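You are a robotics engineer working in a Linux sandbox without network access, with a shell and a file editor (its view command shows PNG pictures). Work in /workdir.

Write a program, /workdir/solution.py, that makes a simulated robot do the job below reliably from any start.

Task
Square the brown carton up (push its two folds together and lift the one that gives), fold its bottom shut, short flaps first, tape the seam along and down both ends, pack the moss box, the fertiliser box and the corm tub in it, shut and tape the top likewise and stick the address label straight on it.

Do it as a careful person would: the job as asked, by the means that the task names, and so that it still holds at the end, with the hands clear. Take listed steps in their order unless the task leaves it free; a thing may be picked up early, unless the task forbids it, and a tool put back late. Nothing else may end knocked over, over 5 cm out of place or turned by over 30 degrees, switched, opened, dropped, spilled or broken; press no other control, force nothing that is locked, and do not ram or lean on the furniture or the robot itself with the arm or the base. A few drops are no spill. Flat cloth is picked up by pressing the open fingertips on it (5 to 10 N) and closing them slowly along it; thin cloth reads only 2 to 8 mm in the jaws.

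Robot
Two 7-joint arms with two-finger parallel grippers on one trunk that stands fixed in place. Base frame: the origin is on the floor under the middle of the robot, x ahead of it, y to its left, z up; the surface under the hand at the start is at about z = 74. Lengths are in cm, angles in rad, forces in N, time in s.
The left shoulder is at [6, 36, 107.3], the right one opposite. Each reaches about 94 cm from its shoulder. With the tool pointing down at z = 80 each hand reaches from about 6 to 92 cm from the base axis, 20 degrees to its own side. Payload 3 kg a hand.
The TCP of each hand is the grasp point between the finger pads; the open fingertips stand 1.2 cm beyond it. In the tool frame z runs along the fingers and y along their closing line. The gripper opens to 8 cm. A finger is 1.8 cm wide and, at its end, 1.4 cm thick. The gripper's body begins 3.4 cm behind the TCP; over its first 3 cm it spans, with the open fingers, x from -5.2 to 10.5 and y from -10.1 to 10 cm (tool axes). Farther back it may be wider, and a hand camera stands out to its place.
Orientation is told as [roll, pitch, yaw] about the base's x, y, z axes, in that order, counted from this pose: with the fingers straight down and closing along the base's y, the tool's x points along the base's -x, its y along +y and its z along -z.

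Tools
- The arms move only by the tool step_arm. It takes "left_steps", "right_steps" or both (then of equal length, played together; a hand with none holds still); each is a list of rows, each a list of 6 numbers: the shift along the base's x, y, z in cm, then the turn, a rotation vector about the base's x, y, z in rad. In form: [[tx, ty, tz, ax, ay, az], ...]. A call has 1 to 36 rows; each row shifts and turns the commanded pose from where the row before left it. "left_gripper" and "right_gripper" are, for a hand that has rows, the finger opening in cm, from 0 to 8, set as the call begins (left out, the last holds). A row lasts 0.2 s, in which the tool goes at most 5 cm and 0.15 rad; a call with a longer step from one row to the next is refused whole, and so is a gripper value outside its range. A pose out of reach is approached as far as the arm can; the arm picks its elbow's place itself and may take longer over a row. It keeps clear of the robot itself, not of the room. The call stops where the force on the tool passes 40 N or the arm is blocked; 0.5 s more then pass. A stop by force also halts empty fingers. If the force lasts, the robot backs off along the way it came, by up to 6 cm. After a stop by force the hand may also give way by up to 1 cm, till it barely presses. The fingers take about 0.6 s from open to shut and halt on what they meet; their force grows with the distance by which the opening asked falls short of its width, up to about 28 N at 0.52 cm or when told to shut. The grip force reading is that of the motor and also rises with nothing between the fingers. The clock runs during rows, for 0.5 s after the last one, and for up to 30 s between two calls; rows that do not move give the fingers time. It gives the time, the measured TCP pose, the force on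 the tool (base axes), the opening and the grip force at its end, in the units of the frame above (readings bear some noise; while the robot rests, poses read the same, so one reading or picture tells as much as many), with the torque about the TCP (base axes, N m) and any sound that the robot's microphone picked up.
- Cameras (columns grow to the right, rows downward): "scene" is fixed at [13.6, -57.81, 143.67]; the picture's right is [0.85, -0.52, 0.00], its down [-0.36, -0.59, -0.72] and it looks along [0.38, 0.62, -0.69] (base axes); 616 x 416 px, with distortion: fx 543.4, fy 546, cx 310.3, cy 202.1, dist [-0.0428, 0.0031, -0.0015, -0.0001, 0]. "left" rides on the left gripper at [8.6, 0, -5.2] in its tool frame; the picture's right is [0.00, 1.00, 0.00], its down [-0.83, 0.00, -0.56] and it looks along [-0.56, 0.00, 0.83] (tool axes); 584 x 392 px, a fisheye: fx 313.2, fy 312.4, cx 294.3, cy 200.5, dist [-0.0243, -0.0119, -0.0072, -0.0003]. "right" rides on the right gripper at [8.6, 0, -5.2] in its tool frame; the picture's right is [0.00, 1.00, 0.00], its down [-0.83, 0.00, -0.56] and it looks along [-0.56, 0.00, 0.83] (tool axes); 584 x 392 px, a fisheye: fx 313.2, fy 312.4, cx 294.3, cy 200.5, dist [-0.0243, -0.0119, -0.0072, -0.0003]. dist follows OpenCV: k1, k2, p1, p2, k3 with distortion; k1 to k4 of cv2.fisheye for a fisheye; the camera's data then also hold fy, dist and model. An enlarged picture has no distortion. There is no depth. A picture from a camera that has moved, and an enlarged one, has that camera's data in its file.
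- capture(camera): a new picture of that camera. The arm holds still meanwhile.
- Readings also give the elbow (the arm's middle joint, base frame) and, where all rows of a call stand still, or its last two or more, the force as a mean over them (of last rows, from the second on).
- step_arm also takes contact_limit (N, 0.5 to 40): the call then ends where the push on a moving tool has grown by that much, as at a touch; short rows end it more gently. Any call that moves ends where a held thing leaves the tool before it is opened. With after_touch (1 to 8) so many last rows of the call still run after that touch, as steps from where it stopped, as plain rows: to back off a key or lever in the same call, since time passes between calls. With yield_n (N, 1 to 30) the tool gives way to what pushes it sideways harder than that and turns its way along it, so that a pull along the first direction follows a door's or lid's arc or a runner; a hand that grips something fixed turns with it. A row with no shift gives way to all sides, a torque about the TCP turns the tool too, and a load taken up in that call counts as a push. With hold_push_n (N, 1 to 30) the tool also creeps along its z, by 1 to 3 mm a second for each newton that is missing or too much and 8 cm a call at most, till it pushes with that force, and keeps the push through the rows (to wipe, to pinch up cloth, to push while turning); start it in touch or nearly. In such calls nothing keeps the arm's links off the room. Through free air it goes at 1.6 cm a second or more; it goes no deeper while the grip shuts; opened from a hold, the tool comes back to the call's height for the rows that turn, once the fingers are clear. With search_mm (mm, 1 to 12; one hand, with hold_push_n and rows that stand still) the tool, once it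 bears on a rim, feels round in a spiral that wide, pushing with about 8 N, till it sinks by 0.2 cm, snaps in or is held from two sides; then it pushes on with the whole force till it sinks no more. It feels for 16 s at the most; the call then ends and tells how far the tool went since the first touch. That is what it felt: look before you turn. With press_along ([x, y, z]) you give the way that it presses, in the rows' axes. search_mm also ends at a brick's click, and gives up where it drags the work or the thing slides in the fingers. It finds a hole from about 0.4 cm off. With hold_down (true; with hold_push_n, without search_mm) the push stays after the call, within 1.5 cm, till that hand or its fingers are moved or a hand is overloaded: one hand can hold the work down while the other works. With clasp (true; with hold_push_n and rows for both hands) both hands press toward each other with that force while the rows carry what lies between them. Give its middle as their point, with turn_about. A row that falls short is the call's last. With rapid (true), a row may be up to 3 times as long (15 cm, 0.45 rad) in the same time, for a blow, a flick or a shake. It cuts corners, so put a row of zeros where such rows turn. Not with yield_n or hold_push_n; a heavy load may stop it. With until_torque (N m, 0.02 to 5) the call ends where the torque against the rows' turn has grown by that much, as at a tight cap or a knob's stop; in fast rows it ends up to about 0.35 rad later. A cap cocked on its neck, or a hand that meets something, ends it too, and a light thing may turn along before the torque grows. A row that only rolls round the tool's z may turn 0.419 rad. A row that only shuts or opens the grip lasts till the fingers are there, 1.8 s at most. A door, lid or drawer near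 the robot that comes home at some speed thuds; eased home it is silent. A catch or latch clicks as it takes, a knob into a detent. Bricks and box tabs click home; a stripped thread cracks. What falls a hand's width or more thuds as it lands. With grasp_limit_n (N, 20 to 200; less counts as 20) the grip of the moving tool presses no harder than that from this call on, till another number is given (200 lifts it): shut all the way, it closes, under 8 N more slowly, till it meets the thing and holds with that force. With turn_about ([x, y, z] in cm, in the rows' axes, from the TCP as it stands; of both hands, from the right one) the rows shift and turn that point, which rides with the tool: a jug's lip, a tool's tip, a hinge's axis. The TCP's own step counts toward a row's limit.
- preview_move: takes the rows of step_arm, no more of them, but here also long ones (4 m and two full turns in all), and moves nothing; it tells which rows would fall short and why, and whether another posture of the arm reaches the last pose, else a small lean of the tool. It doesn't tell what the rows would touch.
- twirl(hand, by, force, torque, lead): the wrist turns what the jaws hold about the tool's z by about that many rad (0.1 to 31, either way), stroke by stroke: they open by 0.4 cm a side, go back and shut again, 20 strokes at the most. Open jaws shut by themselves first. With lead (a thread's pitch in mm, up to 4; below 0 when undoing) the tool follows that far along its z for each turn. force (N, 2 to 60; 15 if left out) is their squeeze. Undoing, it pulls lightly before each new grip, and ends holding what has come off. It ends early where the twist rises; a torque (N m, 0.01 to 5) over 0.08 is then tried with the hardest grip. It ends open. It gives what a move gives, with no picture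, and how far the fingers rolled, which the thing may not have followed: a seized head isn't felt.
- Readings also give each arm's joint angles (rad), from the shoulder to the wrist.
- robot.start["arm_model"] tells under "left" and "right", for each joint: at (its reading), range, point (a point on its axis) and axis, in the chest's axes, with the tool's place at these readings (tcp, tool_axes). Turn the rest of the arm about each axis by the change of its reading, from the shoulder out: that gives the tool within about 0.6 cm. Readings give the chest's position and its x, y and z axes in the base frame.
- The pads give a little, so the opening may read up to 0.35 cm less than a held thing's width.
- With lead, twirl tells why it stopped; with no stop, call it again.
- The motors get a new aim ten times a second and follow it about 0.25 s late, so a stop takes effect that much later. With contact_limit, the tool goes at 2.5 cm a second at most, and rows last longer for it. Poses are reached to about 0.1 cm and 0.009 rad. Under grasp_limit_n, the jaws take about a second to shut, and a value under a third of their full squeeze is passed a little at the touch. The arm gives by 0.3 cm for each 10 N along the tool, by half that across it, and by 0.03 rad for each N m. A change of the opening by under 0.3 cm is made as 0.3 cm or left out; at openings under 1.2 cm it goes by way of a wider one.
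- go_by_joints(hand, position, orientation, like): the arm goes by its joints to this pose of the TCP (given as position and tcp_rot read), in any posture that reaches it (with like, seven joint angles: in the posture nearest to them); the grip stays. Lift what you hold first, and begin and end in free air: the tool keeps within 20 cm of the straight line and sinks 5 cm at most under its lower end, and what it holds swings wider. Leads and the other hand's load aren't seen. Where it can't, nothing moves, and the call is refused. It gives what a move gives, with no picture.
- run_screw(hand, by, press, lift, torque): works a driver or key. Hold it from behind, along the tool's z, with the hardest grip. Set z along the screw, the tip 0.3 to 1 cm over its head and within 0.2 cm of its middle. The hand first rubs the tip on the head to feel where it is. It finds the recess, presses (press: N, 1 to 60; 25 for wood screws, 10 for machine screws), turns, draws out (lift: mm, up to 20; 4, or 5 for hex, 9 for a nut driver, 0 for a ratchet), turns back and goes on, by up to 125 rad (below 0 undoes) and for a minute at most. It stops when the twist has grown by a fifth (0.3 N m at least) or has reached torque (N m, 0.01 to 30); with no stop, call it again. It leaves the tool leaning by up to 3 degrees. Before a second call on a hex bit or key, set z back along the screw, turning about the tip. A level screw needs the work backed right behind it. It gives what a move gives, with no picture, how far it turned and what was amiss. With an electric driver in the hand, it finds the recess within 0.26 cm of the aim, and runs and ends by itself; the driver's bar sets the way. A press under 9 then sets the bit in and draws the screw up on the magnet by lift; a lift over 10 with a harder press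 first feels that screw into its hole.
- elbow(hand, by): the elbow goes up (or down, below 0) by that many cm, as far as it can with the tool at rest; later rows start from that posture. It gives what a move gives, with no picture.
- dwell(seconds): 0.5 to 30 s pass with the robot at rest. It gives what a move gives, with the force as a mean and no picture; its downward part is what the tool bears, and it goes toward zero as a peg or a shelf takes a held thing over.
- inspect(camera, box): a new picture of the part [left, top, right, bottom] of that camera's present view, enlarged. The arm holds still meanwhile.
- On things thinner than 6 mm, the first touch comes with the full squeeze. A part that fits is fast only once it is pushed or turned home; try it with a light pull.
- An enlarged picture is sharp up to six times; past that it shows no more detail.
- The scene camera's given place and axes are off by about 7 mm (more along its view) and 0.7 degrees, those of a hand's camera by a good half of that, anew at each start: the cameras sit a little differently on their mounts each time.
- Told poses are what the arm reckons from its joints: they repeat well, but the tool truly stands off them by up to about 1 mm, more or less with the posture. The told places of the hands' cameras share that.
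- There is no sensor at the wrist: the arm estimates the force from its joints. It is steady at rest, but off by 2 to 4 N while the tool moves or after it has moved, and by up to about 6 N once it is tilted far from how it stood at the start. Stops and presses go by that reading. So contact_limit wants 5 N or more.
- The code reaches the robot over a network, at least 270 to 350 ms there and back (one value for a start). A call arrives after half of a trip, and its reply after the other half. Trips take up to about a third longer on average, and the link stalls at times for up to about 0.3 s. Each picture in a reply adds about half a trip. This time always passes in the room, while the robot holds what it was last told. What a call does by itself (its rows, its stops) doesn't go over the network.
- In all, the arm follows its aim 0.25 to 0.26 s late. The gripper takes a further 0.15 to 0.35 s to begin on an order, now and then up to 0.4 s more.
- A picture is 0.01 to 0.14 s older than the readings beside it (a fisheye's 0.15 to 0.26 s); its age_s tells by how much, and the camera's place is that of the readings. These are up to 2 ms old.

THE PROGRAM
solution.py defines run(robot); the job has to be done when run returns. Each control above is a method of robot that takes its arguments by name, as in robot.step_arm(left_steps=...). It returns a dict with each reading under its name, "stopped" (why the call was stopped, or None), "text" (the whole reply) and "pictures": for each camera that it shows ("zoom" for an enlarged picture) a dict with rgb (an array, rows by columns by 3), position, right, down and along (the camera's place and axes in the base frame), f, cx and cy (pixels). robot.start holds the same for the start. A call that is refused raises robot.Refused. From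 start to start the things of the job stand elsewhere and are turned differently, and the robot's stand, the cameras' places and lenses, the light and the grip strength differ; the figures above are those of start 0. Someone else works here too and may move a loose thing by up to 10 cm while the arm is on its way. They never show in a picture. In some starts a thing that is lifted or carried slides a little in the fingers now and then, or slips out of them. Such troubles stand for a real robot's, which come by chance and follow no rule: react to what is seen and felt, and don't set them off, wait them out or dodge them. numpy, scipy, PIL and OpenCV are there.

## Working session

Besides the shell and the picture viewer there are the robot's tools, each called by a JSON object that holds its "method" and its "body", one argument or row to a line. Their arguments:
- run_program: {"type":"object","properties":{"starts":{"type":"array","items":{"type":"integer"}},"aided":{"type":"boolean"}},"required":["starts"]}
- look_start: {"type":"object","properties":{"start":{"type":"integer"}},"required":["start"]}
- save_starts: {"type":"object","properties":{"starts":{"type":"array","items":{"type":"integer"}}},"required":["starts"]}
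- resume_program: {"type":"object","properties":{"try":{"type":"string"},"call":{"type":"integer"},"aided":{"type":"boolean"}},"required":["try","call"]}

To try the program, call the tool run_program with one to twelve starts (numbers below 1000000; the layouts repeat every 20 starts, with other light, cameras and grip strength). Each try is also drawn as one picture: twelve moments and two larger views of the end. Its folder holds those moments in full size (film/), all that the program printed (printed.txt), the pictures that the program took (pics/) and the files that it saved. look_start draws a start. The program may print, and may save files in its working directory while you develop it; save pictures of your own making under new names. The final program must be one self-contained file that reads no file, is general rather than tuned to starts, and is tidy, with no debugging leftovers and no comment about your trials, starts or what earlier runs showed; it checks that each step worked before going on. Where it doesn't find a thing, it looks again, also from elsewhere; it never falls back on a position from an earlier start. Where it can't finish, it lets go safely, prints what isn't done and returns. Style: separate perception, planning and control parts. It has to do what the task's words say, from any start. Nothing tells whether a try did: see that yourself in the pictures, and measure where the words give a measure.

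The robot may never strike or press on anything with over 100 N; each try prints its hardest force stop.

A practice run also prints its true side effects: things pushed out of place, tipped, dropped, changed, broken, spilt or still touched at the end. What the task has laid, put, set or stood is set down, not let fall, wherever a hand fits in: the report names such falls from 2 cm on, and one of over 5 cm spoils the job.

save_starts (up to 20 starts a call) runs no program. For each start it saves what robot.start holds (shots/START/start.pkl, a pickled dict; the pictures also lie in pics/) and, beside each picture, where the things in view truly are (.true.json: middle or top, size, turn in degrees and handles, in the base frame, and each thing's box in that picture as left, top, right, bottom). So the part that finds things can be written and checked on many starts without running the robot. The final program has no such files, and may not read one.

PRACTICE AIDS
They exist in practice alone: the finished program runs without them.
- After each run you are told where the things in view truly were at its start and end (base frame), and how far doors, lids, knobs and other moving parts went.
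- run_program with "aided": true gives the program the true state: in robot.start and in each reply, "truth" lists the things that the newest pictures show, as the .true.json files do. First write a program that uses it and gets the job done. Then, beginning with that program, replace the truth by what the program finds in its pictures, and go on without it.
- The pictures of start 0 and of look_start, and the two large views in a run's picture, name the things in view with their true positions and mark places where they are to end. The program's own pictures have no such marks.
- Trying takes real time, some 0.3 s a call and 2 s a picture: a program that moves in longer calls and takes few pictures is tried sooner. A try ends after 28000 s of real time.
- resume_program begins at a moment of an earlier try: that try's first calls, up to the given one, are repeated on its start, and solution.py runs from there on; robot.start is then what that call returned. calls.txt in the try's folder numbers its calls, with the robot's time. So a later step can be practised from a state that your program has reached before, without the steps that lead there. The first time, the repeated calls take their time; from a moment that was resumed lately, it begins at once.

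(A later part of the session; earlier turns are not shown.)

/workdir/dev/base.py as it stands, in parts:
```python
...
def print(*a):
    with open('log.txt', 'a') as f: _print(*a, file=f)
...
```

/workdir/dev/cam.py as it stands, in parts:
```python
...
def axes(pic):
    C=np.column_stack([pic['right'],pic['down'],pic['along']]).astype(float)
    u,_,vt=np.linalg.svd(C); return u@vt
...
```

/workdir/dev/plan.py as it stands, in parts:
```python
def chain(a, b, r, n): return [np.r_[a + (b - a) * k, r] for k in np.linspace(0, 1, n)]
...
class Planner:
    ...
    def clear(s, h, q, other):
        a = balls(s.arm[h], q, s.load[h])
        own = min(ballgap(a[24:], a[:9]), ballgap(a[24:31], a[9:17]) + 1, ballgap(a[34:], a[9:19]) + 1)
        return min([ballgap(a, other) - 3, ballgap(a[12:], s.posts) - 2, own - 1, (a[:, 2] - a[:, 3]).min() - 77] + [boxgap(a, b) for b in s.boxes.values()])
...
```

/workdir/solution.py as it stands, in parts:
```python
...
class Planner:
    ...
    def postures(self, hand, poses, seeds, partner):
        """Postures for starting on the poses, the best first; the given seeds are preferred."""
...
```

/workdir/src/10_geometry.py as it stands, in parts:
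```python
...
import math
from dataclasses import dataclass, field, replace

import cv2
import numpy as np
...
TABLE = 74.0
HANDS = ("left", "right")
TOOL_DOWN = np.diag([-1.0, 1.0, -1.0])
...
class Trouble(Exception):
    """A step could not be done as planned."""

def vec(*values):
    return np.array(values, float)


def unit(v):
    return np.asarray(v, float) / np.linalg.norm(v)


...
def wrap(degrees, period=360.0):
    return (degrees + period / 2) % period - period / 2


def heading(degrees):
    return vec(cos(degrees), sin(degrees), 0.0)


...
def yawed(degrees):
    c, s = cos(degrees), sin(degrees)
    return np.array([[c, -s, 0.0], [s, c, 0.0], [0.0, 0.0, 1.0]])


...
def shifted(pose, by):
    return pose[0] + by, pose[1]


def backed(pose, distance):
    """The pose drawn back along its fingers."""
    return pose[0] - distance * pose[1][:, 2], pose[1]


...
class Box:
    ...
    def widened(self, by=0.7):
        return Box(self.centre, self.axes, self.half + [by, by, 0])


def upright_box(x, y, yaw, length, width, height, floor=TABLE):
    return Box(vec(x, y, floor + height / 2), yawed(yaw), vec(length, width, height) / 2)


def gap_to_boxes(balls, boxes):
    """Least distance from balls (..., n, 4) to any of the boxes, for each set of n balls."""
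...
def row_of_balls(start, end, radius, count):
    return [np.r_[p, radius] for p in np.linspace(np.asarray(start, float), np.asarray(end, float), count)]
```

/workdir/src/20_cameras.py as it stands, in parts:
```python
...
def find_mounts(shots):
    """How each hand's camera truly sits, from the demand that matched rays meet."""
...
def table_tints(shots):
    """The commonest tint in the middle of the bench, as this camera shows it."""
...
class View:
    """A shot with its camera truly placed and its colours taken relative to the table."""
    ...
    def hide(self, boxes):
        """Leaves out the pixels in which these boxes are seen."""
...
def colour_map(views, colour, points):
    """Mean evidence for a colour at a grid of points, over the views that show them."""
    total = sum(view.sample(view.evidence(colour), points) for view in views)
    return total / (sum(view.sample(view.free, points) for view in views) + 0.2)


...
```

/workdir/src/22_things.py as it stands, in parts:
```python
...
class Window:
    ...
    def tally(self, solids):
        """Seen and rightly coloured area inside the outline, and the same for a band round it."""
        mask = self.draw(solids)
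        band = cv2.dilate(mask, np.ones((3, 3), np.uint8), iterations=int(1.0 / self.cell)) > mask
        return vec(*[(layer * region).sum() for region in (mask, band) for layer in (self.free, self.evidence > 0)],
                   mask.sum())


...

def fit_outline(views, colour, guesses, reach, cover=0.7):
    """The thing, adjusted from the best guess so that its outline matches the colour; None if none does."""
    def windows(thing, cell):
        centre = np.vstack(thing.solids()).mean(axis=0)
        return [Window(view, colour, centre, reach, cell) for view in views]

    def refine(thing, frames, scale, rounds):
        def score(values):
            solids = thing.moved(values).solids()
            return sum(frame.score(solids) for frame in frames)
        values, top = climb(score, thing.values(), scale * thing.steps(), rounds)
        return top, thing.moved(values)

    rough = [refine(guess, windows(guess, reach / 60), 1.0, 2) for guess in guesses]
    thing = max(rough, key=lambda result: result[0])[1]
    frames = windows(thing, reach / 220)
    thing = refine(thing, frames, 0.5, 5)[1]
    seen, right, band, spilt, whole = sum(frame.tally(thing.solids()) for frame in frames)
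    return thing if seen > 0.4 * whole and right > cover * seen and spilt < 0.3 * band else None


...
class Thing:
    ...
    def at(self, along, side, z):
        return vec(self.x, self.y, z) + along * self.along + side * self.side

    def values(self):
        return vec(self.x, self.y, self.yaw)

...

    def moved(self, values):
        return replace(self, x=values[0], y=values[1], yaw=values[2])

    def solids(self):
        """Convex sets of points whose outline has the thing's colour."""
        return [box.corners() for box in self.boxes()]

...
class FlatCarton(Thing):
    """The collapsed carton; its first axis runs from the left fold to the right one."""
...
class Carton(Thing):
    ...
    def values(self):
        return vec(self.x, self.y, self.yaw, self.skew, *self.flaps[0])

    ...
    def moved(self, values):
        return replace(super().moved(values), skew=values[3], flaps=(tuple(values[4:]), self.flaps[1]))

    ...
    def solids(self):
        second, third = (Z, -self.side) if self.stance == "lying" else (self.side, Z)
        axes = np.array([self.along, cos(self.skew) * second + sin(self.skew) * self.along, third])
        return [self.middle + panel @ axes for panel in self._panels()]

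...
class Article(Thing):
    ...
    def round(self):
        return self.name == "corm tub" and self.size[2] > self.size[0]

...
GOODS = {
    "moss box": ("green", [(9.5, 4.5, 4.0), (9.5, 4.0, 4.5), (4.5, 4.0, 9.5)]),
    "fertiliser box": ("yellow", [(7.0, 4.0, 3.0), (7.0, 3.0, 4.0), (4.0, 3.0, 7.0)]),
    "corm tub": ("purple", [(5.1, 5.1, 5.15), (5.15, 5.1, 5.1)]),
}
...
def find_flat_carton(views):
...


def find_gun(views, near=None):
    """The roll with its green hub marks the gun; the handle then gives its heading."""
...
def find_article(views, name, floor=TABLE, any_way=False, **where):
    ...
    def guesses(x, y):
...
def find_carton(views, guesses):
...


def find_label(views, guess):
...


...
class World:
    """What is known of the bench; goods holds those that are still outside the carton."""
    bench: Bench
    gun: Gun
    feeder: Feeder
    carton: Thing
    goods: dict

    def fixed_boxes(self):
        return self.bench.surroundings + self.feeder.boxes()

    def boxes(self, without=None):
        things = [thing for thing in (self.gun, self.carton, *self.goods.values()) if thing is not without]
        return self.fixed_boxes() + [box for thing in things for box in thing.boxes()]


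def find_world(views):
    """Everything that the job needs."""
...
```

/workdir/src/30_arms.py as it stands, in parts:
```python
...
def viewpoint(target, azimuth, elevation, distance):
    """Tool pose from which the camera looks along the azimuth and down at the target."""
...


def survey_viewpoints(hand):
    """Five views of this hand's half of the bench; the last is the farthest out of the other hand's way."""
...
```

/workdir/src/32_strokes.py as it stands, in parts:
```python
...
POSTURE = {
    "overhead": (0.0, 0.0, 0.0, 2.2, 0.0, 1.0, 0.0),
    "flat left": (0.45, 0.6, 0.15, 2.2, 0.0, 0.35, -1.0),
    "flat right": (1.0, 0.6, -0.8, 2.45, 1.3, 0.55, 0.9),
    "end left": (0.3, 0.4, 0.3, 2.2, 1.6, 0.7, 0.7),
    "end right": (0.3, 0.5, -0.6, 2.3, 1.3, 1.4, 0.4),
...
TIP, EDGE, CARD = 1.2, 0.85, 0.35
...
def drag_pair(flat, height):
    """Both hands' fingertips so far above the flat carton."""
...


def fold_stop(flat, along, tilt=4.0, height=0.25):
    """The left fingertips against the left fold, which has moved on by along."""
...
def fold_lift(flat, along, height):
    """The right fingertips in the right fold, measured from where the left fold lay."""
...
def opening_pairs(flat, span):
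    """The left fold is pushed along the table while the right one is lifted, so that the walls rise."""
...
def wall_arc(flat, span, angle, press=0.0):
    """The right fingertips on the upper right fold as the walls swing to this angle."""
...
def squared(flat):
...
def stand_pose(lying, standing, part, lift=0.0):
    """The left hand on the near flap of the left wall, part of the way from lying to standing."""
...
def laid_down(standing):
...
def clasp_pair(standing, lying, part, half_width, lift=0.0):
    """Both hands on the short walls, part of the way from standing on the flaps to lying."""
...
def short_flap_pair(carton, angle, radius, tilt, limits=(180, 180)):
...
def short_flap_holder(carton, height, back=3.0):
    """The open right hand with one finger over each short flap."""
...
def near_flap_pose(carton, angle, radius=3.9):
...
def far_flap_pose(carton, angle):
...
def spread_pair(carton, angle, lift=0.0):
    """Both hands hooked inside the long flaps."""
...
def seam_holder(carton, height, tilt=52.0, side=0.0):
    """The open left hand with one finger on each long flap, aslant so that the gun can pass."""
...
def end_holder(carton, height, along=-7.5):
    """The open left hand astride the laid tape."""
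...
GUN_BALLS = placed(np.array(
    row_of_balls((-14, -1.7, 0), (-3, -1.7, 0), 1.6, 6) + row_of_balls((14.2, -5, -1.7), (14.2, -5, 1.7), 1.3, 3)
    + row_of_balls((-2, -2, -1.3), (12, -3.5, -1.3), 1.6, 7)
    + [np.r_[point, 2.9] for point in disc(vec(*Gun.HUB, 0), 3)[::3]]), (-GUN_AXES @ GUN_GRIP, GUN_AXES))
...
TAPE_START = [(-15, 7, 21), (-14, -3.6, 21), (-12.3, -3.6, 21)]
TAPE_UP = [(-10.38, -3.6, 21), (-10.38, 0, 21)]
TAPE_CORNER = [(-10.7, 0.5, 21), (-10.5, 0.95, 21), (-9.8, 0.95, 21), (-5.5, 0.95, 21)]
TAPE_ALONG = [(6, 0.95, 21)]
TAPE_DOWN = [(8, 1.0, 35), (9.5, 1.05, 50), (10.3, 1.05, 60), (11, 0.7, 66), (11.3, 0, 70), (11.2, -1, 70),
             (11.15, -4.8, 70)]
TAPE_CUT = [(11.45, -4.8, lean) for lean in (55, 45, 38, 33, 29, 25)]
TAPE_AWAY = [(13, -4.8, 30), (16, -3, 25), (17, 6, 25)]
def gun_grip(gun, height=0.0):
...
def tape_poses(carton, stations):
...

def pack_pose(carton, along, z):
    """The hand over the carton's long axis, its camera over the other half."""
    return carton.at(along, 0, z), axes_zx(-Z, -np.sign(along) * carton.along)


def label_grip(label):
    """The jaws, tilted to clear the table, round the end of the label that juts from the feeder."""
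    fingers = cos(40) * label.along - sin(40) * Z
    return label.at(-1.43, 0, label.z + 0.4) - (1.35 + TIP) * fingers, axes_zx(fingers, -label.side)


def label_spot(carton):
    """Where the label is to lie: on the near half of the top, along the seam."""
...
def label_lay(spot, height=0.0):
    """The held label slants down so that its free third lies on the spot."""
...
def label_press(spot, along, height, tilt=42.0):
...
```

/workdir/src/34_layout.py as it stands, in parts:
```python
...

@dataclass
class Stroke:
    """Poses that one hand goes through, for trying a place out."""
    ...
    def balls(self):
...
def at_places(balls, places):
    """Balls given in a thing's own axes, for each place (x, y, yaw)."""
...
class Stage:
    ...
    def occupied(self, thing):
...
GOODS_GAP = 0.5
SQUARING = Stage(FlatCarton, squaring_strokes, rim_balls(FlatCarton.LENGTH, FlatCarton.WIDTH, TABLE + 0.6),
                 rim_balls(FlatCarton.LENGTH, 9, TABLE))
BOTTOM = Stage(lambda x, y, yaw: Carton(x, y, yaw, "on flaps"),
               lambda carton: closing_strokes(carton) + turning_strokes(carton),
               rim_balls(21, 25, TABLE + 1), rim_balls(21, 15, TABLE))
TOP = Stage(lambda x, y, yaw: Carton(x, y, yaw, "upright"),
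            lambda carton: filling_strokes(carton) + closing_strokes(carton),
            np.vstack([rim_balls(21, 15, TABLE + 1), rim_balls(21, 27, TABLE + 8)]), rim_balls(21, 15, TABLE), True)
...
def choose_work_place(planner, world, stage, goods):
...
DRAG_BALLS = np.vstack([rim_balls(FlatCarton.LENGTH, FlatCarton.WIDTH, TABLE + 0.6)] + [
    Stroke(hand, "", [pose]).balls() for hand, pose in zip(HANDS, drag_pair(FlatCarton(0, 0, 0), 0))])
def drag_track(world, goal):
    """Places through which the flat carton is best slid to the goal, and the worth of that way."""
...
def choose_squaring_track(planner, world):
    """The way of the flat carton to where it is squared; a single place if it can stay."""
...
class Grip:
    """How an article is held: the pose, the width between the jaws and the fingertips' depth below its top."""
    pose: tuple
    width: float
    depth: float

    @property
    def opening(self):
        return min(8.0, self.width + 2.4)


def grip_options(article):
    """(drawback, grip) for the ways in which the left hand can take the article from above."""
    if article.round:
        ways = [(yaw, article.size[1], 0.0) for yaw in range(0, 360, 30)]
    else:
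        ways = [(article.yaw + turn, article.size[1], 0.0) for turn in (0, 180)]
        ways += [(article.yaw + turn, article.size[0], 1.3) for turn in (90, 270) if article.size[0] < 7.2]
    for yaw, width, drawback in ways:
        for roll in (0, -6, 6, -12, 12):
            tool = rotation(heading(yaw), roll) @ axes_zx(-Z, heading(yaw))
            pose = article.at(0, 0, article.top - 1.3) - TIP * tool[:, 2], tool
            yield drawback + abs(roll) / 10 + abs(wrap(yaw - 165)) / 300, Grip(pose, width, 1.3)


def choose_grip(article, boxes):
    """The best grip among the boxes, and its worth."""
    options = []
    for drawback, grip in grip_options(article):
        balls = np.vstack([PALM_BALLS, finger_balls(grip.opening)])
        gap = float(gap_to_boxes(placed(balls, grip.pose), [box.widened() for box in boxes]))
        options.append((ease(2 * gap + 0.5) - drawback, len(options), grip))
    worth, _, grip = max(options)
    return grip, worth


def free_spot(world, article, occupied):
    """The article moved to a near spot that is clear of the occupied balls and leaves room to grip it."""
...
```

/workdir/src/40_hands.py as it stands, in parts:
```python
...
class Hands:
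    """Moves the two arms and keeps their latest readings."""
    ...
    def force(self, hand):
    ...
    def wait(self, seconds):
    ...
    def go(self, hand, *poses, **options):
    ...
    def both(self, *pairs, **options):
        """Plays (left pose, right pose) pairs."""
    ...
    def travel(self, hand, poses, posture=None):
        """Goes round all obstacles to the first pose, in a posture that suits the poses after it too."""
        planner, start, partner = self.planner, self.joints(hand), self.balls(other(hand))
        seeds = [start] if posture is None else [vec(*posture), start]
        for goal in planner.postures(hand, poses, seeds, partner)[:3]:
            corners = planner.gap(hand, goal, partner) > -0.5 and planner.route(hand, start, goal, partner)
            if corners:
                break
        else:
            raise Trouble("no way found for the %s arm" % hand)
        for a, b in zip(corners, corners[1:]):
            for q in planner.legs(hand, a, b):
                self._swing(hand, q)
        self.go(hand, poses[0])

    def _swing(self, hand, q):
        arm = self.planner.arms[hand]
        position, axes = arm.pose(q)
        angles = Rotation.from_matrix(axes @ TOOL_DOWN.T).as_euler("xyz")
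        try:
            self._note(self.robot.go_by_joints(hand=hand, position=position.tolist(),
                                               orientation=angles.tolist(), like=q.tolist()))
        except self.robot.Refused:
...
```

```bash
cd /workdir; python3 - <<'E'
p='src/10_geometry.py'; s=open(p).read()
s=s.replace('''def vec(*values):''','''class NoWay(Trouble):
    """No safe way to a pose was found; nothing has moved."""


def vec(*values):''')
open(p,'w').write(s)

p='src/22_things.py'; s=open(p).read()
s=s.replace('''    def moved(self, values):
        return replace(self, x=values[0], y=values[1], yaw=values[2])
''','''    def moved(self, values):
        return replace(self, x=values[0], y=values[1], yaw=values[2])

    def near(self, thing, distance, angle):
        return math.hypot(self.x - thing.x, self.y - thing.y) < distance and abs(wrap(self.yaw - thing.yaw)) < angle
''')
s=s.replace('''        things = [thing for thing in (self.gun, self.carton, *self.goods.values()) if thing is not without]
        return self.fixed_boxes() + [box for thing in things for box in thing.boxes()]''','''        things = [self.gun, self.carton, *self.goods.values()]
        return self.fixed_boxes() + [box for thing in things if thing and thing is not without for box in thing.boxes()]''')
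s=s.replace('"""What is known of the bench; goods holds those that are still outside the carton."""','"""What is known to be on the bench; what is held or packed is left out."""')
s=s.replace('''@dataclass
class Bench:''','''def coloured_share(views, colour, points):
    """The share of a grid of points at which the views show the colour."""
    return float((colour_map(views, colour, points) > 0).mean())


def patch(centre, first, second):
    """A grid of points that reaches from the centre by the two vectors, either way."""
    steps = np.linspace(-1, 1, 21)
    return centre + steps[:, None, None] * first + steps[None, :, None] * second


@dataclass
class Bench:''')
open(p,'w').write(s)

p='src/40_hands.py'; s=open(p).read()
s=s.replace('raise Trouble("no way found for','raise NoWay("no way found for')
s=s.replace('''        self.go(hand, poses[0])

''','''        self.go(hand, poses[0])

    def park(self, hand, y):
        """Takes the hand up and to its own side of y, out of the other hand's way."""
        position = vec(38, y + (33 if hand == "left" else -33), 112)
        if np.linalg.norm(self.aim[hand][0] - position) > 3:
            self.travel(hand, [(position, TOOL_DOWN)], POSTURE["overhead"])

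''')
s=s.rstrip()+'''


class Eyes:
    """Takes the hand cameras to viewpoints and turns their pictures into views."""

    def __init__(self, hands):
        self.hands = hands
        self.mounts, self.tables = {}, {}

    def _shots(self, hand, viewpoints):
        shots = []
        for pose in viewpoints:
            try:
                self.hands.travel(hand, [pose], POSTURE["overhead"])
            except NoWay:
                continue
            shots.append(self.hands.shoot(hand))
        return shots

    def _view(self, shot):
        return View(shot, self.mounts[shot.hand], self.tables[shot.hand])

    def survey(self, offset):
        """Views of the whole bench, which also tell how the cameras sit and how they show the table."""
        viewpoints = {hand: [shifted(pose, offset) for pose in survey_viewpoints(hand)] for hand in HANDS}
        self.hands.travel("right", viewpoints["right"][-1:], POSTURE["overhead"])
        shots = {"left": self._shots("left", viewpoints["left"]), "right": self._shots("right", viewpoints["right"][::-1])}
        if min(map(len, shots.values())) < 3:
            raise Trouble("the bench could not be looked over")
        self.mounts = find_mounts(shots["left"] + shots["right"])
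        self.tables = {hand: table_tints(shots[hand]) for hand in HANDS}
        return [self._view(shot) for hand in HANDS for shot in shots[hand]]

    def look(self, hand, *viewpoints):
        """Views from those of the viewpoints that can be reached; without any, from where the hand is."""
        shots = self._shots(hand, viewpoints) if viewpoints else [self.hands.shoot(hand)]
        return [self._view(shot) for shot in shots]
'''
open(p,'w').write(s)

p='src/34_layout.py'; s=open(p).read()
s=s.replace('''        return min(8.0, self.width + 2.4)
''','''        return min(8.0, self.width + 2.4)

    def load(self, article):
        """The held article as balls in the tool's axes."""
        length, height = max(article.size[:2]), article.size[2]
        radius = math.hypot(min(article.size[:2]), height) / 2
        reach = max(0.0, length / 2 - radius + 0.5) * (Y if self.width == length else X)
        middle = (TIP - GRIP_DEPTH + height / 2) * Z
        return np.array(row_of_balls(middle - reach, middle + reach, radius, 3))
''')
s=s.replace('''"""How an article is held: the pose, the width between the jaws and the fingertips' depth below its top."""
    pose: tuple
    width: float
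    depth: float
''','''"""How an article is held: the tool's pose and the width between the jaws."""
    pose: tuple
    width: float
''')
s=s.replace("article.top - 1.3) - TIP","article.top - GRIP_DEPTH) - TIP").replace("Grip(pose, width, 1.3)","Grip(pose, width)")
s=s.replace("@dataclass\nclass Grip:","GRIP_DEPTH = 1.3\n\n\n@dataclass\nclass Grip:")
open(p,'w').write(s)
E
cat > src/44_job.py <<'E'
# ======================================================================================
# Control: the job
# ======================================================================================

OPEN, SHUT = (0, 0, 0, 0), (90, 90, 90, 90)
NO_LOAD = np.zeros((0, 4))
UNKNOWN_BENCH = [upright_box(60, -10, 0, 80, 200, 17), upright_box(98, -10, 0, 50, 200, 27)]


class Job:
    """The steps of the job. Each looks before it acts, checks its result and raises Trouble if that is wrong."""

    def __init__(self, robot):
        self.hands = Hands(robot)
        self.planner = self.hands.planner
        self.eyes = Eyes(self.hands)
        self.world = None
        self.places = {}
        self.surveys = 0

    def note(self, **changes):
        self.world = replace(self.world, **changes)
        self.planner.boxes = self.world.boxes()

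    def travel(self, hand, posture, *poses):
        self.hands.travel(hand, list(poses), POSTURE[posture])

    def travel_both(self, postures, *pairs):
        for k, hand in enumerate(HANDS):
            self.travel(hand, postures[k], *[pair[k] for pair in pairs])

    def park(self, *hands):
        for hand in hands:
            self.hands.park(hand, self.world.carton.y)

    # ---------------------------------------------------------------------------- looking

    def survey(self):
        self.planner.boxes = UNKNOWN_BENCH
        offset = 4 * self.surveys * heading(140 * self.surveys)
        self.surveys += 1
        self.world = find_world(self.eyes.survey(offset))
        self.note()

    def views_round(self, target, facing, azimuths, elevation=58, distance=38):
        """Views of the target by both hands, from so many degrees to either side of the way it is faced."""
        views = []
        self.park("right")
        for hand, sign in (("left", -1), ("right", 1)):
            views += self.eyes.look(hand, *[viewpoint(target, facing + sign * azimuth, elevation, distance)
                                            for azimuth in azimuths])
            self.park(hand)
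        for view in views:
            view.hide([box.widened() for box in self.world.gun.boxes()])
        return views

    def look_at_flat(self):
        flat = self.world.carton
        views = self.views_round(flat.at(0, 0, TABLE), 0, (35,), 62, 42)
        flat = fit_outline(views, "card", [flat], 28) or find_flat_carton(views)
        if flat is None:
            raise Trouble("the flat carton was not found")
        self.note(carton=flat)
        return flat

    def look_at_carton(self, *guesses):
        self.note(carton=guesses[0])
        self.views = self.views_round(guesses[0].middle, guesses[0].yaw + 90, (95, 35))
        carton = find_carton(self.views, guesses)
        if carton is None:
            raise Trouble("the carton was not found as it should be")
        self.note(carton=carton)
        return carton

    # ---------------------------------------------------------------------------- the goods

    def look_for_article(self, name):
        """Looks where the article was, then ever farther round that place."""
        last = self.world.goods[name]
        for offset, azimuth in ((0 * X, -20), (-8 * X + 8 * Y, 20), (8 * X - 8 * Y, -40), (-10 * X - 10 * Y, 0)):
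            views = self.eyes.look("left", viewpoint(last.at(0, 0, TABLE) + offset, azimuth, 62, 40))
            seen = views and find_article(views, name, any_way=True, near=last.values(), within=25.0)
            if seen:
                self.note(goods={**self.world.goods, name: seen})
                return seen
        raise Trouble("the %s was not found" % name)

    def take(self, name):
        """Picks an article up with the left hand; gives it and the grip."""
        hands = self.hands
        self.park("right")
        for _ in range(4):
            article = self.world.goods[name]
            grip, _ = choose_grip(article, self.world.boxes(without=article))
            self.travel("left", "overhead", backed(grip.pose, 9), grip.pose)
            seen = fit_outline(self.eyes.look("left"), GOODS[name][0], [article], 9)
            if seen is None:
                self.look_for_article(name)
                continue
            self.note(goods={**self.world.goods, name: seen})
            if seen.near(article, 1.0, 8):
                break
        else:
            raise Trouble("the %s does not stay where it is seen" % name)
        turn = yawed(seen.yaw - article.yaw)
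        grip.pose = seen.at(0, 0, 0) + turn @ (grip.pose[0] - article.at(0, 0, 0)), turn @ grip.pose[1]
        hands.go("left", backed(grip.pose, 3), step=2, grip=grip.opening)
        if hands.go("left", grip.pose, step=0.5, contact_limit=9):
            raise Trouble("the fingers landed on the %s" % name)
        hands.grip("left", 0, grasp_limit_n=20)
        if abs(hands.opening("left") - grip.width) > 0.6:
            raise Trouble("the %s is not in the jaws" % name)
        self.note(goods={key: thing for key, thing in self.world.goods.items() if key != name})
        self.planner.load["left"] = grip.load(seen)
        hands.go("left", backed(grip.pose, 2), step=0.7)
        hands.go("left", backed(grip.pose, 9), step=2.5)
        return seen, grip

    def let_go_of(self, grip):
        if self.hands.opening("left") < grip.width - 0.6:
            raise Trouble("the load has left the jaws")
        self.hands.grip("left", min(8.0, grip.width + 1.2))
        self.planner.load["left"] = NO_LOAD

    def set_down(self, article, grip):
        """Puts the held article on the table as given."""
        boxes = self.world.boxes()
        pose = choose_grip(article, boxes, grip.width)[0].pose
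        self.travel("left", "overhead", backed(pose, 9), pose)
        self.hands.go("left", backed(pose, 1.5), step=2)
        self.hands.go("left", backed(pose, 0.05), step=0.3, contact_limit=8)
        self.let_go_of(grip)
        self.note(goods={**self.world.goods, article.name: article})
        self.hands.go("left", backed(pose, 9), step=2)

    def make_room(self, occupied):
        """Sets aside the goods that are in the way of the occupied balls."""
        for name, article in list(self.world.goods.items()):
            if gap_to_boxes(occupied, [article.boxes()[0].widened()]) < GOODS_GAP:
                spot = free_spot(self.world, article, occupied)
                if spot is not article:
                    self.set_down(spot, self.take(name)[1])

    # ---------------------------------------------------------------------------- squaring

    def lay_out(self):
        """Chooses the places to work in, clears them and slides the flat carton to the first."""
        self.planner.boxes = self.world.fixed_boxes()
        for stage in (BOTTOM, TOP):
            self.places[stage] = choose_work_place(self.planner, self.world, stage, self.world.goods.values())
        track = choose_squaring_track(self.planner, self.world)
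        self.note()
        goal = FlatCarton(*track[-1])
        self.make_room(np.vstack([SQUARING.occupied(goal), *at_places(DRAG_BALLS, track)]
                                 + [stage.occupied(place) for stage, place in self.places.items()]))
        for _ in range(3):
            flat = self.look_at_flat()
            if flat.near(goal, 1.5, 5):
                return
            self.slide([FlatCarton(*place) for place in drag_track(self.world, goal.values())[0]])
        raise Trouble("the flat carton could not be slid into place")

    def slide(self, track):
        hands = self.hands
        self.travel_both(("flat left", "flat right"), drag_pair(track[0], 9), drag_pair(track[0], 0), drag_pair(track[-1], 0))
        hands.both(drag_pair(track[0], 1.5), step=2, grip=5)
        hands.both(drag_pair(track[0], 0.6), step=0.3)
        unloaded = [hands.force(hand)[2] for hand in HANDS]
        hands.both(drag_pair(track[0], -0.15), step=0.15)
        lifts = [np.clip((hands.force(hand)[2] - zero - 10) / 33, -0.3, 0.3) for hand, zero in zip(HANDS, unloaded)]
        pressed = [[shifted(pose, lift * Z) for pose, lift in zip(drag_pair(flat, -0.15), lifts)] for flat in track]
        hands.both(pressed[0], pressed[0], step=0.15)
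        hands.both(*pressed[1:], step=1.0, turn=0.05)
        hands.both(drag_pair(track[-1], 9), step=2)
        self.note(carton=track[-1])

    def square(self):
        hands, flat = self.hands, self.world.carton

        def outside(gap, height):
            return fold_stop(flat, -gap, height=height), fold_lift(flat, 33 + gap, max(height, 0.9))

        self.travel_both(("flat left", "flat right"), outside(1, 9), outside(1, 0.25), opening_pairs(flat, 33)[-1])
        hands.both(outside(1, 2), step=2, grip=3)
        hands.both(outside(1, 0.25), outside(0.2, 0.25), step=0.3)
        if not hands.go("right", fold_lift(flat, 30, 0.9), step=0.15, contact_limit=6):
            raise Trouble("the folds were not where they were seen")
        span = 30 + (hands.aim["right"][0] - fold_lift(flat, 30, 0.9)[0]) @ flat.along
        pairs = opening_pairs(flat, span)
        hands.both(pairs[0], step=0.2)
        hands.both(pairs[1], step=0.3)
        hands.both(*pairs[2:], step=0.7, turn=0.06)
        self.note(carton=squared(flat))
        hands.go("right", wall_arc(flat, span, 79, 0.6), step=0.2)
        hands.go("left", *[shifted(pairs[-1][0], up * Z - back * flat.along) for back, up in ((1, 1), (5, 20), (14, 25))], step=2)
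        hands.go("right", *[wall_arc(flat, span, *at) for at in ((90, 0.55), (100, 0.55), (110, 0.3), (120, 0), (128, -0.1))], step=1)
        hands.go("right", wall_arc(flat, span, 138, -0.15), step=0.15, contact_limit=8)
        hands.go("right", *[wall_arc(flat, span, angle, -0.15) for angle in (130, 120, 110, 100, 90)], step=1)
        hands.go("right", *[shifted(hands.aim["right"], out * flat.along + up * Z) for out, up in ((1, 1), (3, 14))], step=1.5)
        if abs(self.look_at_carton(squared(flat)).skew) > 15:
            raise Trouble("the carton has sprung back")

    # ---------------------------------------------------------------------------- turning

    def stand(self, standing):
        """Takes the lying carton by a flap and stands it up as given."""
        hands, lying = self.hands, self.world.carton
        grip = stand_pose(lying, standing, 0)
        turning = [stand_pose(lying, standing, k / 9, min(3, k)) for k in range(1, 10)]
        self.travel("left", "stand up", shifted(backed(grip, 6), 8 * Z), grip, *turning[2::3])
        hands.go("left", backed(grip, 6), backed(grip, 3), step=2, grip=3)
        if hands.go("left", grip, step=0.5, contact_limit=9):
            raise Trouble("the fingers met the flap's edge")
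        hands.grip("left", 0, grasp_limit_n=200)
        hands.go("left", *turning, step=1.5, turn=0.08)
        hands.go("left", stand_pose(lying, standing, 1, 0.6), step=1)
        hands.go("left", stand_pose(lying, standing, 1, 0.05), step=0.2)
        hands.grip("left", 3)
        hands.go("left", backed(hands.aim["left"], 10), step=2)
        self.look_at_carton(standing)

    def stand_on_flaps(self):
        self.stand(self.places[BOTTOM])

    def lay_down(self):
        """Clasps the carton by its short walls and tips it away from the robot."""
        hands, standing = self.hands, self.world.carton
        lying = laid_down(self.places[BOTTOM])

        def pair(part, half_width, lift=0.0):
            return clasp_pair(standing, lying, part, half_width, lift)

        self.travel_both(("clasp left", "clasp right"), pair(0, 15, 12), pair(0, 10), pair(0.5, 10), pair(1, 10))
        hands.both(pair(0, 13), step=3, grip=5)
        hands.both(pair(0, 11), step=1)
        hands.both(pair(0, 9.95), step=0.2)
        hands.both(pair(0, 9.95, 1.5), step=0.5)
        hands.both(*[pair(k / 9, 9.95, 1.5) for k in range(1, 10)], step=1.5, turn=0.1)
        hands.both(pair(1, 9.95, 0.3), pair(1, 10.8, 0.3), step=0.3)
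        hands.both(pair(1, 13, 0.3), step=1)
        hands.both(pair(1, 15, 18), step=3)
        self.look_at_carton(lying)

    def stand_upright(self):
        self.stand(replace(self.places[TOP], flaps=(OPEN, SHUT)))

    # ---------------------------------------------------------------------------- packing

    def spread_flaps(self):
        """Bends the long flaps outwards, so that the hand can reach down into the carton."""
        hands, carton = self.hands, self.world.carton
        self.travel_both(("spread left", "far side"), *[spread_pair(carton, *at) for at in ((22, 10), (22,), (-100,))])
        hands.both(spread_pair(carton, 22, 4), step=2, grip=5)
        hands.both(spread_pair(carton, 22), step=1)
        hands.both(*[spread_pair(carton, angle) for angle in range(0, -101, -20)], step=0.5)
        hands.wait(5)
        hands.both(*[spread_pair(carton, *at) for at in ((-70,), (-40,), (-30, 3))], step=1)
        hands.both(spread_pair(carton, -30, 12), step=3)
        spread = replace(carton, flaps=((*carton.flaps[0][:2], -57, -57), SHUT))
        if max(self.look_at_carton(spread, carton).flaps[0][2:]) > -35:
            raise Trouble("the long flaps do not stay spread")

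    def pack(self, name):
        hands, carton = self.hands, self.world.carton
        along, floor = PACKING[name]
        article, grip = self.take(name)
        inward = -np.sign(along)
        low = max(79.9, floor + article.size[2] + TIP - GRIP_DEPTH + 0.1)
        self.travel("left", "pack, camera left" if along > 0 else "pack, camera right",
                    pack_pose(carton, along + inward, 100), pack_pose(carton, along, low))
        hands.go("left", pack_pose(carton, along + inward, 92), step=3)
        hands.go("left", pack_pose(carton, along + inward, low + 5), pack_pose(carton, along, low + 2.5), step=1)
        hands.go("left", pack_pose(carton, along, low), step=0.3, contact_limit=25)
        self.let_go_of(grip)
        hands.go("left", pack_pose(carton, along + inward / 2, 86), step=1)
        hands.go("left", pack_pose(carton, along + inward, 100), step=3)
        top = patch(carton.at(along, 0, floor + article.size[2]), 1.5 * carton.along, 1.5 * carton.side)
        if coloured_share(self.eyes.look("left"), GOODS[name][0], top) < 0.3:
            raise Trouble("the %s is not seen in the carton" % name)

    # ---------------------------------------------------------------------------- closing

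    def fold_short_flaps(self):
        """Bends both short flaps well past flat, as far as the load allows, since they spring back."""
        hands, carton = self.hands, self.world.carton
        radius, limits, rest = (3.3, (121, 106), 60) if carton.stance == "upright" else (2.3, (150, 150), 80)

        def pair(angle):
            return short_flap_pair(carton, angle, radius, np.interp(angle, [0, 60, 150], [60, 50, 44]), limits)

        start = min(-25, *[angle - 20 for angle in carton.flaps[0][:2]])
        self.travel_both(("end left", "end right"), [shifted(backed(pose, 4), 8 * Z) for pose in pair(start)], pair(start), pair(120))
        hands.both(pair(start), step=2, grip=4)
        hands.both(*[pair(angle) for angle in (0, 20, 40, 60, 90, limits[1] - 25)], step=0.5)
        hands.both(pair(limits[0]), step=0.15)
        hands.wait(7)
        hands.both(pair(100), pair(rest - 5), [shifted(backed(pose, 4), 2 * Z) for pose in pair(rest - 5)], step=0.6)
        hands.both([shifted(backed(pose, 10), 10 * Z) for pose in pair(rest - 5)], step=3)
        folded = replace(carton, flaps=((rest, rest, *carton.flaps[0][2:]), carton.flaps[1]))
        if min(self.look_at_carton(folded, carton).flaps[0][:2]) < 40:
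            raise Trouble("the short flaps have sprung back")

    def fold_long_flaps(self):
        """Folds both long flaps over the short ones and ends with the left hand holding them shut."""
        hands, carton = self.hands, self.world.carton
        near, far = [min(angle, 0) for angle in carton.flaps[0][2:]]
        start = near_flap_pose(carton, near - 16)
        near_way = [near_flap_pose(carton, angle) for angle in (near / 2, 0, 20, 45, 70, 94)]
        far_way = [far_flap_pose(carton, angle) for angle in (far, far * 2 / 3, far / 3, 0, 20, 45, 70, 97)]
        self.travel("left", "near side", shifted(backed(start, 4), 3 * Z), *near_way[1::2])
        self.travel("right", "far side", short_flap_holder(carton, 12), short_flap_holder(carton, 0), far_way[0])
        hands.go("right", short_flap_holder(carton, 5.5), step=2, grip=8)
        hands.go("right", short_flap_holder(carton, -0.3), step=0.4)
        hands.go("left", start, step=1.5, grip=5)
        hands.go("left", *near_way, step=0.5)
        hands.go("left", shifted(near_way[-1], -0.3 * Z), step=0.2)
        hands.go("right", short_flap_holder(carton, 9, 4), step=1.5)
        outside = shifted(far_way[0], 2 * carton.side)
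        hands.go("right", shifted(outside, 7 * Z), step=2, grip=5)
        hands.go("right", outside, step=1)
        hands.go("right", *far_way, step=0.5)
        hands.wait(6)
        hands.go("left", near_flap_pose(carton, 60), near_flap_pose(carton, 20), shifted(near_flap_pose(carton, -10), 7 * Z), step=1)
        self.note(carton=replace(carton, flaps=((90, 90, 48, 90), carton.flaps[1])))
        self.travel("left", "hold shut", shifted(seam_holder(carton, 12, side=-14), -9 * carton.along), seam_holder(carton, 0))
        hands.go("left", seam_holder(carton, 6, side=-3), step=2, grip=8)
        hands.go("left", seam_holder(carton, 4, side=-1.5), seam_holder(carton, 2, side=-0.3), seam_holder(carton, 1), step=0.6)
        hands.go("left", seam_holder(carton, -0.9), step=0.2)
        hands.go("right", shifted(far_way[-1], 3 * Z), shifted(far_way[-1], 16 * Z + 3 * carton.side), step=1.5)
        self.note(carton=replace(carton, flaps=(SHUT, carton.flaps[1])))

    def lean_holder(self, carton, *tilts):
        self.hands.go("left", *[seam_holder(carton, -0.9, tilt) for tilt in tilts], step=1, turn=0.06)

    def take_gun(self):
        hands = self.hands
        for _ in range(3):
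            views = self.eyes.look("right", viewpoint(self.world.gun.at(-3, 0, 77), self.world.gun.yaw + 30, 65, 30))
            gun = find_gun(views, self.world.gun)
            if gun is None:
                continue
            self.note(gun=gun)
            self.travel("right", "overhead", gun_grip(gun, 10), gun_grip(gun))
            seen = fit_outline(self.eyes.look("right"), "green", [gun], 20, whole=0.2)
            if seen and seen.near(gun, 0.8, 4):
                break
        else:
            raise Trouble("the tape gun was not found")
        hands.go("right", gun_grip(gun, 3), step=2, grip=4.5)
        if hands.go("right", gun_grip(gun), step=0.4, contact_limit=9):
            raise Trouble("the fingers landed on the tape gun")
        hands.grip("right", 0)
        if abs(hands.opening("right") - 2.2) > 0.4:
            raise Trouble("the tape gun is not in the jaws")
        self.gun_home = gun
        self.note(gun=None)
        self.planner.load["right"] = GUN_BALLS
        hands.go("right", gun_grip(gun, 3), step=0.5)
        hands.go("right", gun_grip(gun, 12), step=2)

    def put_gun_back(self):
        hands, gun = self.hands, self.gun_home
        self.travel("right", "overhead", gun_grip(gun, 12), gun_grip(gun))
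        hands.go("right", gun_grip(gun, 1.5), step=2)
        hands.go("right", gun_grip(gun, -0.05), step=0.2, contact_limit=12)
        hands.grip("right", 4.5)
        self.planner.load["right"] = NO_LOAD
        self.note(gun=gun)
        hands.go("right", gun_grip(gun, 12), step=2)

    def run_tape(self, held, carton):
        """Rolls the gun up the left wall, along the seam and down the right wall, and cuts the tape."""
        hands = self.hands

        def roll(stations, **options):
            hands.go("right", *tape_poses(carton, stations), **options)

        self.travel("right", "tape", *tape_poses(carton, TAPE_START + TAPE_CORNER[-1:] + TAPE_ALONG))
        roll(TAPE_START[1:2], step=2)
        roll(TAPE_START[2:], step=1)
        roll(TAPE_UP[:1], step=0.3)
        roll(TAPE_UP[1:], step=0.3)
        roll(TAPE_CORNER, step=0.3)
        hands.go("left", seam_holder(held, 2), step=0.6)
        hands.go("left", seam_holder(held, 2, side=-6), shifted(seam_holder(held, 5, side=-14), -14 * held.along), step=2)
        self.travel("left", "end left", end_holder(carton, 8, -22), end_holder(carton, 0))
        roll(TAPE_ALONG, step=0.6)
        hands.go("left", end_holder(carton, 5, -14), end_holder(carton, 2), step=2, grip=7)
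        hands.go("left", end_holder(carton, -0.7), step=0.3)
        for station in TAPE_DOWN:
            roll([station], step=0.3, turn=0.04)
        hands.sounds.clear()
        for station in TAPE_CUT:
            roll([station], step=0.5, turn=0.04)
            if "snap" in hands.sounds:
                break
        roll(TAPE_AWAY, step=0.6)
        hands.go("left", end_holder(carton, 2), end_holder(carton, 10, -16), step=1.5)

    def tape(self):
        self.fold_long_flaps()
        held = self.world.carton
        views = self.eyes.look("right", *[viewpoint(held.middle, held.yaw + turn, 55, 34) for turn in (180, 225)])
        for view in views:
            view.hide([box.widened() for box in self.world.gun.boxes()])
        carton = find_carton(views, [held]) or held
        self.park("right")
        self.lean_holder(held, 42, 32, 22, 12)
        self.take_gun()
        self.travel("right", "overhead", (vec(52, held.y - 40, 112), self.hands.aim["right"][1]))
        self.lean_holder(held, 22, 32, 42, 52)
        self.run_tape(held, carton)
        self.park("left")
        self.put_gun_back()
        self.look_at_carton(carton)

    # ---------------------------------------------------------------------------- the label

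    def take_label(self):
        hands, label = self.hands, self.world.feeder.label()
        views = self.eyes.look("left", viewpoint(label.at(0, 0, label.z), label.yaw, 48, 22))
        label = find_label(views, label)
        if label is None:
            raise Trouble("the label was not found")
        grip = label_grip(label)
        self.travel("left", "take label", shifted(grip, 3 * Z - 6 * label.along), grip)
        hands.go("left", shifted(grip, -3 * label.along), step=1.5, grip=5)
        hands.go("left", grip, step=0.5)
        hands.grip("left", 0, grasp_limit_n=200)
        hands.go("left", shifted(grip, 1.5 * (Z - label.along)), step=0.3)
        hands.go("left", *[shifted(grip, up * Z - back * label.along) for back, up in ((4, 5), (8, 12))], step=0.8)
        self.planner.load["left"] = LABEL_BALLS

    def stick_label(self):
        hands, spot = self.hands, label_spot(self.world.carton)
        self.take_label()
        self.travel("left", "lay label", label_lay(spot, 10), label_lay(spot))
        self.travel("right", "press label", label_press(spot, 9, 9), label_press(spot, 2.9, 0))
        hands.go("left", label_lay(spot, 3), step=1.5)
        hands.go("left", label_lay(spot, 0.1), step=0.25)
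        hands.go("right", label_press(spot, 2.9, 2), step=1, grip=2.5)
        hands.go("right", label_press(spot, 2.9, -0.5), step=0.25)
        hands.grip("left", 1.5)
        self.planner.load["left"] = NO_LOAD
        hands.go("left", backed(label_lay(spot, 0.1), 3), step=0.3)
        hands.go("left", backed(label_lay(spot, 0.1), 18), step=2)
        hands.go("right", label_press(spot, 2.9, 2), step=0.7)
        for along in (0.0, -2.9):
            hands.go("right", label_press(spot, along, 1.5, 12), step=1.5)
            hands.go("right", label_press(spot, along, -0.45, 12), step=0.25)
            hands.go("right", label_press(spot, along, 1.5, 12), step=0.7)
        hands.go("right", label_press(spot, 6, 14, 12), step=2)
        self.look_at_carton(self.world.carton)

    def steps(self):
        return [("look the bench over", self.survey),
                ("make room", self.lay_out),
                ("square the carton", self.square),
                ("stand it bottom up", self.stand_on_flaps),
                ("fold the bottom's short flaps", self.fold_short_flaps),
                ("shut and tape the bottom", self.tape),
                ("lay the carton down", self.lay_down),
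                ("stand it upright", self.stand_upright),
                ("spread the top's long flaps", self.spread_flaps),
                *[("pack the " + name, partial(self.pack, name)) for name in GOODS],
                ("fold the top's short flaps", self.fold_short_flaps),
                ("shut and tape the top", self.tape),
                ("stick the label on", self.stick_label)]


def run(robot):
    job = Job(robot)
    for name, step in job.steps():
        step()
E
python3 - <<'E'
p='/workdir/src/10_geometry.py'; s=open(p).read()
s=s.replace("from dataclasses import dataclass, field, replace\n","from dataclasses import dataclass, field, replace\nfrom functools import partial\n"); open(p,'w').write(s)
p='/workdir/src/22_things.py'; s=open(p).read()
s=s.replace("def fit_outline(views, colour, guesses, reach, cover=0.7):","def fit_outline(views, colour, guesses, reach, cover=0.7, whole=0.4):")
s=s.replace('''    seen, right, band, spilt, whole = sum(frame.tally(thing.solids()) for frame in frames)
    return thing if seen > 0.4 * whole and''','''    seen, right, band, spilt, area = sum(frame.tally(thing.solids()) for frame in frames)
    return thing if seen > whole * area and''')
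s=s.replace('''    rough = [refine(guess''','''    if not views:
        return None
    rough = [refine(guess''')
open(p,'w').write(s)
p='/workdir/src/32_strokes.py'; s=open(p).read()
s=s.replace('''def pack_pose(''','''# Where each of the goods goes: its place along the carton and the height that it rests at.
PACKING = {"moss box": (4.0, 74.8), "fertiliser box": (4.0, 78.8), "corm tub": (-4.0, 74.8)}


def pack_pose(''')
s=s.replace('''def label_grip(''','''LABEL_BALLS = np.array(row_of_balls((0, 0, 3), (0, 0, 7), 3.2, 3))


def label_grip(''')
open(p,'w').write(s)
p='/workdir/src/34_layout.py'; s=open(p).read()
s=s.replace('''def choose_grip(article, boxes):
    """The best grip among the boxes, and its worth."""
    options = []
    for drawback, grip in grip_options(article):
''','''def choose_grip(article, boxes, width=None):
    """The best grip among the boxes, of the given width if any, and its worth."""
    options = []
    for drawback, grip in grip_options(article):
        if width not in (None, grip.width):
            continue
''')
open(p,'w').write(s)
E
cat > dev/tail.py <<'E'


# ---------------- DEV TAIL ----------------
import pickle, sys, traceback, base64, time as _time
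_L=open('log.txt','w')
def log(*a):
    print(*a,file=_L); _L.flush()
def _f(v,n=1): return '('+' '.join('%.*f'%(n,x) for x in v)+')'
class _D: n=0; truth={}; shots=[]; fits=[]; last={}; stage=''
class _Proxy:
    def __init__(s,r): s._r=r; s.start=r.start; s.Refused=r.Refused
    def __getattr__(s,name):
        fn=getattr(s._r,name)
        def call(**k):
            try: rep=fn(**k)
            except s._r.Refused as e:
                log('  REFUSED',name,str(e)[:120]); raise
            _D.n+=1
            fr=sys._getframe(1); chain=[]
            while fr:
                if type(fr.f_locals.get('self')).__name__=='Job' or (chain and fr.f_code.co_name=='roll'): chain.append('%s:%d'%(fr.f_code.co_name,fr.f_lineno))
                fr=fr.f_back
            heard=[l[6:].strip() for l in rep['text'].splitlines() if l.startswith('heard:')]
            hs=[h for h in HANDS if h+'_steps' in k or k.get('hand')==h or k.get('camera')==h]
            txt=' '.join('%s%s F%s o%.2f'%(h[0].upper(),_f(rep[h+'_position']),_f(rep[h+'_ft_force'],0),rep[h+'_opening']) for h in (hs or HANDS))
            if name=='go_by_joints': txt+=' q'+_f(rep[hs[0]+'_joint angles'])
            log('  #%d %s %s %s'%(_D.n,name[:4],'<'.join(chain[:2]),txt),*(['STOP',rep['stopped'][:70]] if rep['stopped'] else []),*heard)
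            if name=='capture':
                _D.truth=rep.get('truth') or []
                for x in _D.truth:
                    if x['name'] in GOODS or x['name'] in('green tape gun','label feeder','brown carton'):
                        c=vec(*x['centre']); o=_D.last.get(x['name'])
                        if o is not None and np.linalg.norm(c-o)>0.5 and x['name']!='brown carton': log('  MOVED',x['name'],_f(o),'->',_f(c))
                        _D.last[x['name']]=c
            return rep
        return call
_shoot=Hands.shoot
def shoot(s,hand):
    sh=_shoot(s,hand); sh.n=_D.n; sh.truth=_D.truth
    _D.shots.append(dict(n=sh.n,hand=hand,picture=sh.picture,tool=sh.tool,opening=sh.opening,partner=sh.partner,truth=sh.truth,stage=_D.stage)); return sh
Hands.shoot=shoot
def true_of(T,thing):
    g=lambda n:T.get('brown carton '+n); C=lambda x:vec(*x['centre'])
    if isinstance(thing,(Carton,FlatCarton)):
        e=None
        for n,s in (('front top flap',1),('front bottom flap',-1),('back top flap',-1),('back bottom flap',1)):
            if g(n): e=s*unit(g(n)['axis']); break
        if e is None: return None
        yaw=math.degrees(math.atan2(e[1],e[0])); t=None
        for n in ('left wall','right wall','back wall'):
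            if g(n): t=-unit(g(n)['axis'])
        if isinstance(thing,FlatCarton): m=C(T['brown carton'])+6.5*e
        elif g('left wall') and g('right wall'): m=(C(g('left wall'))+C(g('right wall')))/2
        elif 'brown carton' in T and g('back wall'): m=(C(T['brown carton'])+C(g('back wall')))/2
        else: return None
        fl=' '.join('%s%s=%.0f'%(a[0],b[0].upper(),g(a+' '+b+' flap')['now']) for b in('top','bottom') for a in('left','right','front','back') if g(a+' '+b+' flap'))
        return m,yaw,'z%.1f w%s %s'%(m[2],g('left wall') and round(g('left wall')['now']),fl),180
    name={Gun:'green tape gun',Feeder:'label feeder',Label:'address label'}.get(type(thing)) or thing.name
    if name not in T: return None
    x=T[name]; yaw=x['yaw']+(90 if x['size'][0]<x['size'][1] or isinstance(thing,Feeder) else 0)
    return C(x),yaw,'z%.1f tilt%s'%(x['centre'][2],x['tilt']),360 if isinstance(thing,Gun) else 90 if isinstance(thing,Feeder) else 180
_fit=fit_outline
def fit_outline(views,colour,guesses,*a,**k):
    r=_fit(views,colour,guesses,*a,**k)
    T={x['name']:x for v in views for x in v.shot.truth}; th=r or guesses[0]
    try: t=true_of(T,th)
    except Exception as e: t=None
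    txt=''
    if t: d=vec(th.x,th.y,0)-t[0]; txt='ERR %.2f %.2f %.1f | %s'%(d@th.along,d@th.side,wrap(th.yaw-t[1],t[3]),t[2])
    log('  FIT',type(th).__name__,getattr(th,'name','')[:4],'None' if r is None else _f(th.values()),'v%d'%len(views),txt)
    _D.fits.append(dict(ns=[v.shot.n for v in views],colour=colour,guesses=[(type(g).__name__,dict(g.__dict__)) for g in guesses],a=a,k=k,stage=_D.stage))
    return r
_share=coloured_share
def coloured_share(views,colour,points):
    r=_share(views,colour,points); log('  SHARE',colour,'%.2f'%r); return r
def _pack(o):
    if isinstance(o,(Thing,World,Bench,Box,Grip)): return ('@',type(o).__name__,_pack(o.__dict__))
    if isinstance(o,Stage): return ('$','BOTTOM' if o is BOTTOM else 'TOP')
    if isinstance(o,dict): return {_pack(k):_pack(v) for k,v in o.items()}
    if isinstance(o,list): return [_pack(v) for v in o]
    return o
def _unpack(o):
    if isinstance(o,tuple) and len(o) and isinstance(o[0],str) and o[0]=='@':
        x=object.__new__(globals()[o[1]]); x.__dict__.update(_unpack(o[2])); return x
    if isinstance(o,tuple) and len(o) and isinstance(o[0],str) and o[0]=='$': return globals()[o[1]]
    if isinstance(o,dict): return {_unpack(k):_unpack(v) for k,v in o.items()}
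    if isinstance(o,list): return [_unpack(v) for v in o]
    return o
_JOB=[]
_steps=Job.steps
class _Stop(BaseException): pass
def steps(job):
    _JOB.append(job); out=[]; first=0
    if RESUME:
        st=_unpack(pickle.loads(base64.b64decode(RESUME))); first=st['k']; _D.n=st['n']
        job.__dict__.update(st['job']); job.eyes.mounts,job.eyes.tables=st['eyes']; job.planner.__init__(st['start']); job.note()
    for k,(name,fn) in enumerate(_steps(job)):
        def step(k=k,name=name,fn=fn):
            if k>LAST: raise _Stop
            _D.stage=name; log('STEP',k,name,'call',_D.n,'t=%.0f'%job.hands.reading['t'])
            if k: pickle.dump(_pack(dict(k=k,n=_D.n,start=_JOB[1],eyes=(job.eyes.mounts,job.eyes.tables),job={a:b for a,b in job.__dict__.items() if a not in('hands','planner','eyes','views')})),open('state%d.pkl'%k,'wb'))
            try: fn()
            except Trouble as e: log('TROUBLE',k,e); raise
            if k==1: log('  PLACES',[_f(p.values()[:3]) for p in job.places.values()])
        if k>=first: out.append((name,step))
    _JOB.append(st['start'] if RESUME else {k:job.hands.robot.start[k] for k in('arm_model','chest position','chest axes')})
    return out
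Job.steps=steps
_run=run
def run(robot):
    if RESUME: robot.start.update(pickle.loads(base64.b64decode(RESUME))['start'])
    try: _run(_Proxy(robot)); log('END')
    except _Stop: log('END (limit)')
    except Exception: log('CRASH',traceback.format_exc()[-700:])
    for sh in _D.shots:
        cv2.imwrite('s%d.png'%sh['n'],sh['picture']['rgb'][:,:,::-1]); sh['picture']={k:v for k,v in sh['picture'].items() if k!='rgb'}
    pickle.dump(dict(shots=_D.shots,fits=_D.fits,eyes=(_JOB[0].eyes.mounts,_JOB[0].eyes.tables)),open('data.pkl','wb'))
E
cat > build <<'E'
#!/usr/bin/env python3
"""./build final | ./build [last step] [run dir, step to resume from]"""
import glob,sys,base64,pickle
s='\n\n'.join(open(f).read().strip()+'\n' for f in sorted(glob.glob('/workdir/src/*.py')))
a=sys.argv[1:]
if a[:1]!=['final']:
    res=None
    if len(a)>1:
        raw=open('/workdir/runs/%s/state%s.pkl'%(a[1],a[2]),'rb').read(); res=base64.b64encode(raw).decode(); print('call',pickle.loads(raw)['n'])
    s+='\nLAST=%s\nRESUME=%r\n'%(a[0] if a else 99,res)+open('/workdir/dev/tail.py').read()
open('/workdir/solution.py','w').write(s)
compile(s,'solution.py','exec')
E
chmod +x build; ./build 4; python3 -m pyflakes solution.py 2>/dev/null | head
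```

```text
(no output)
```

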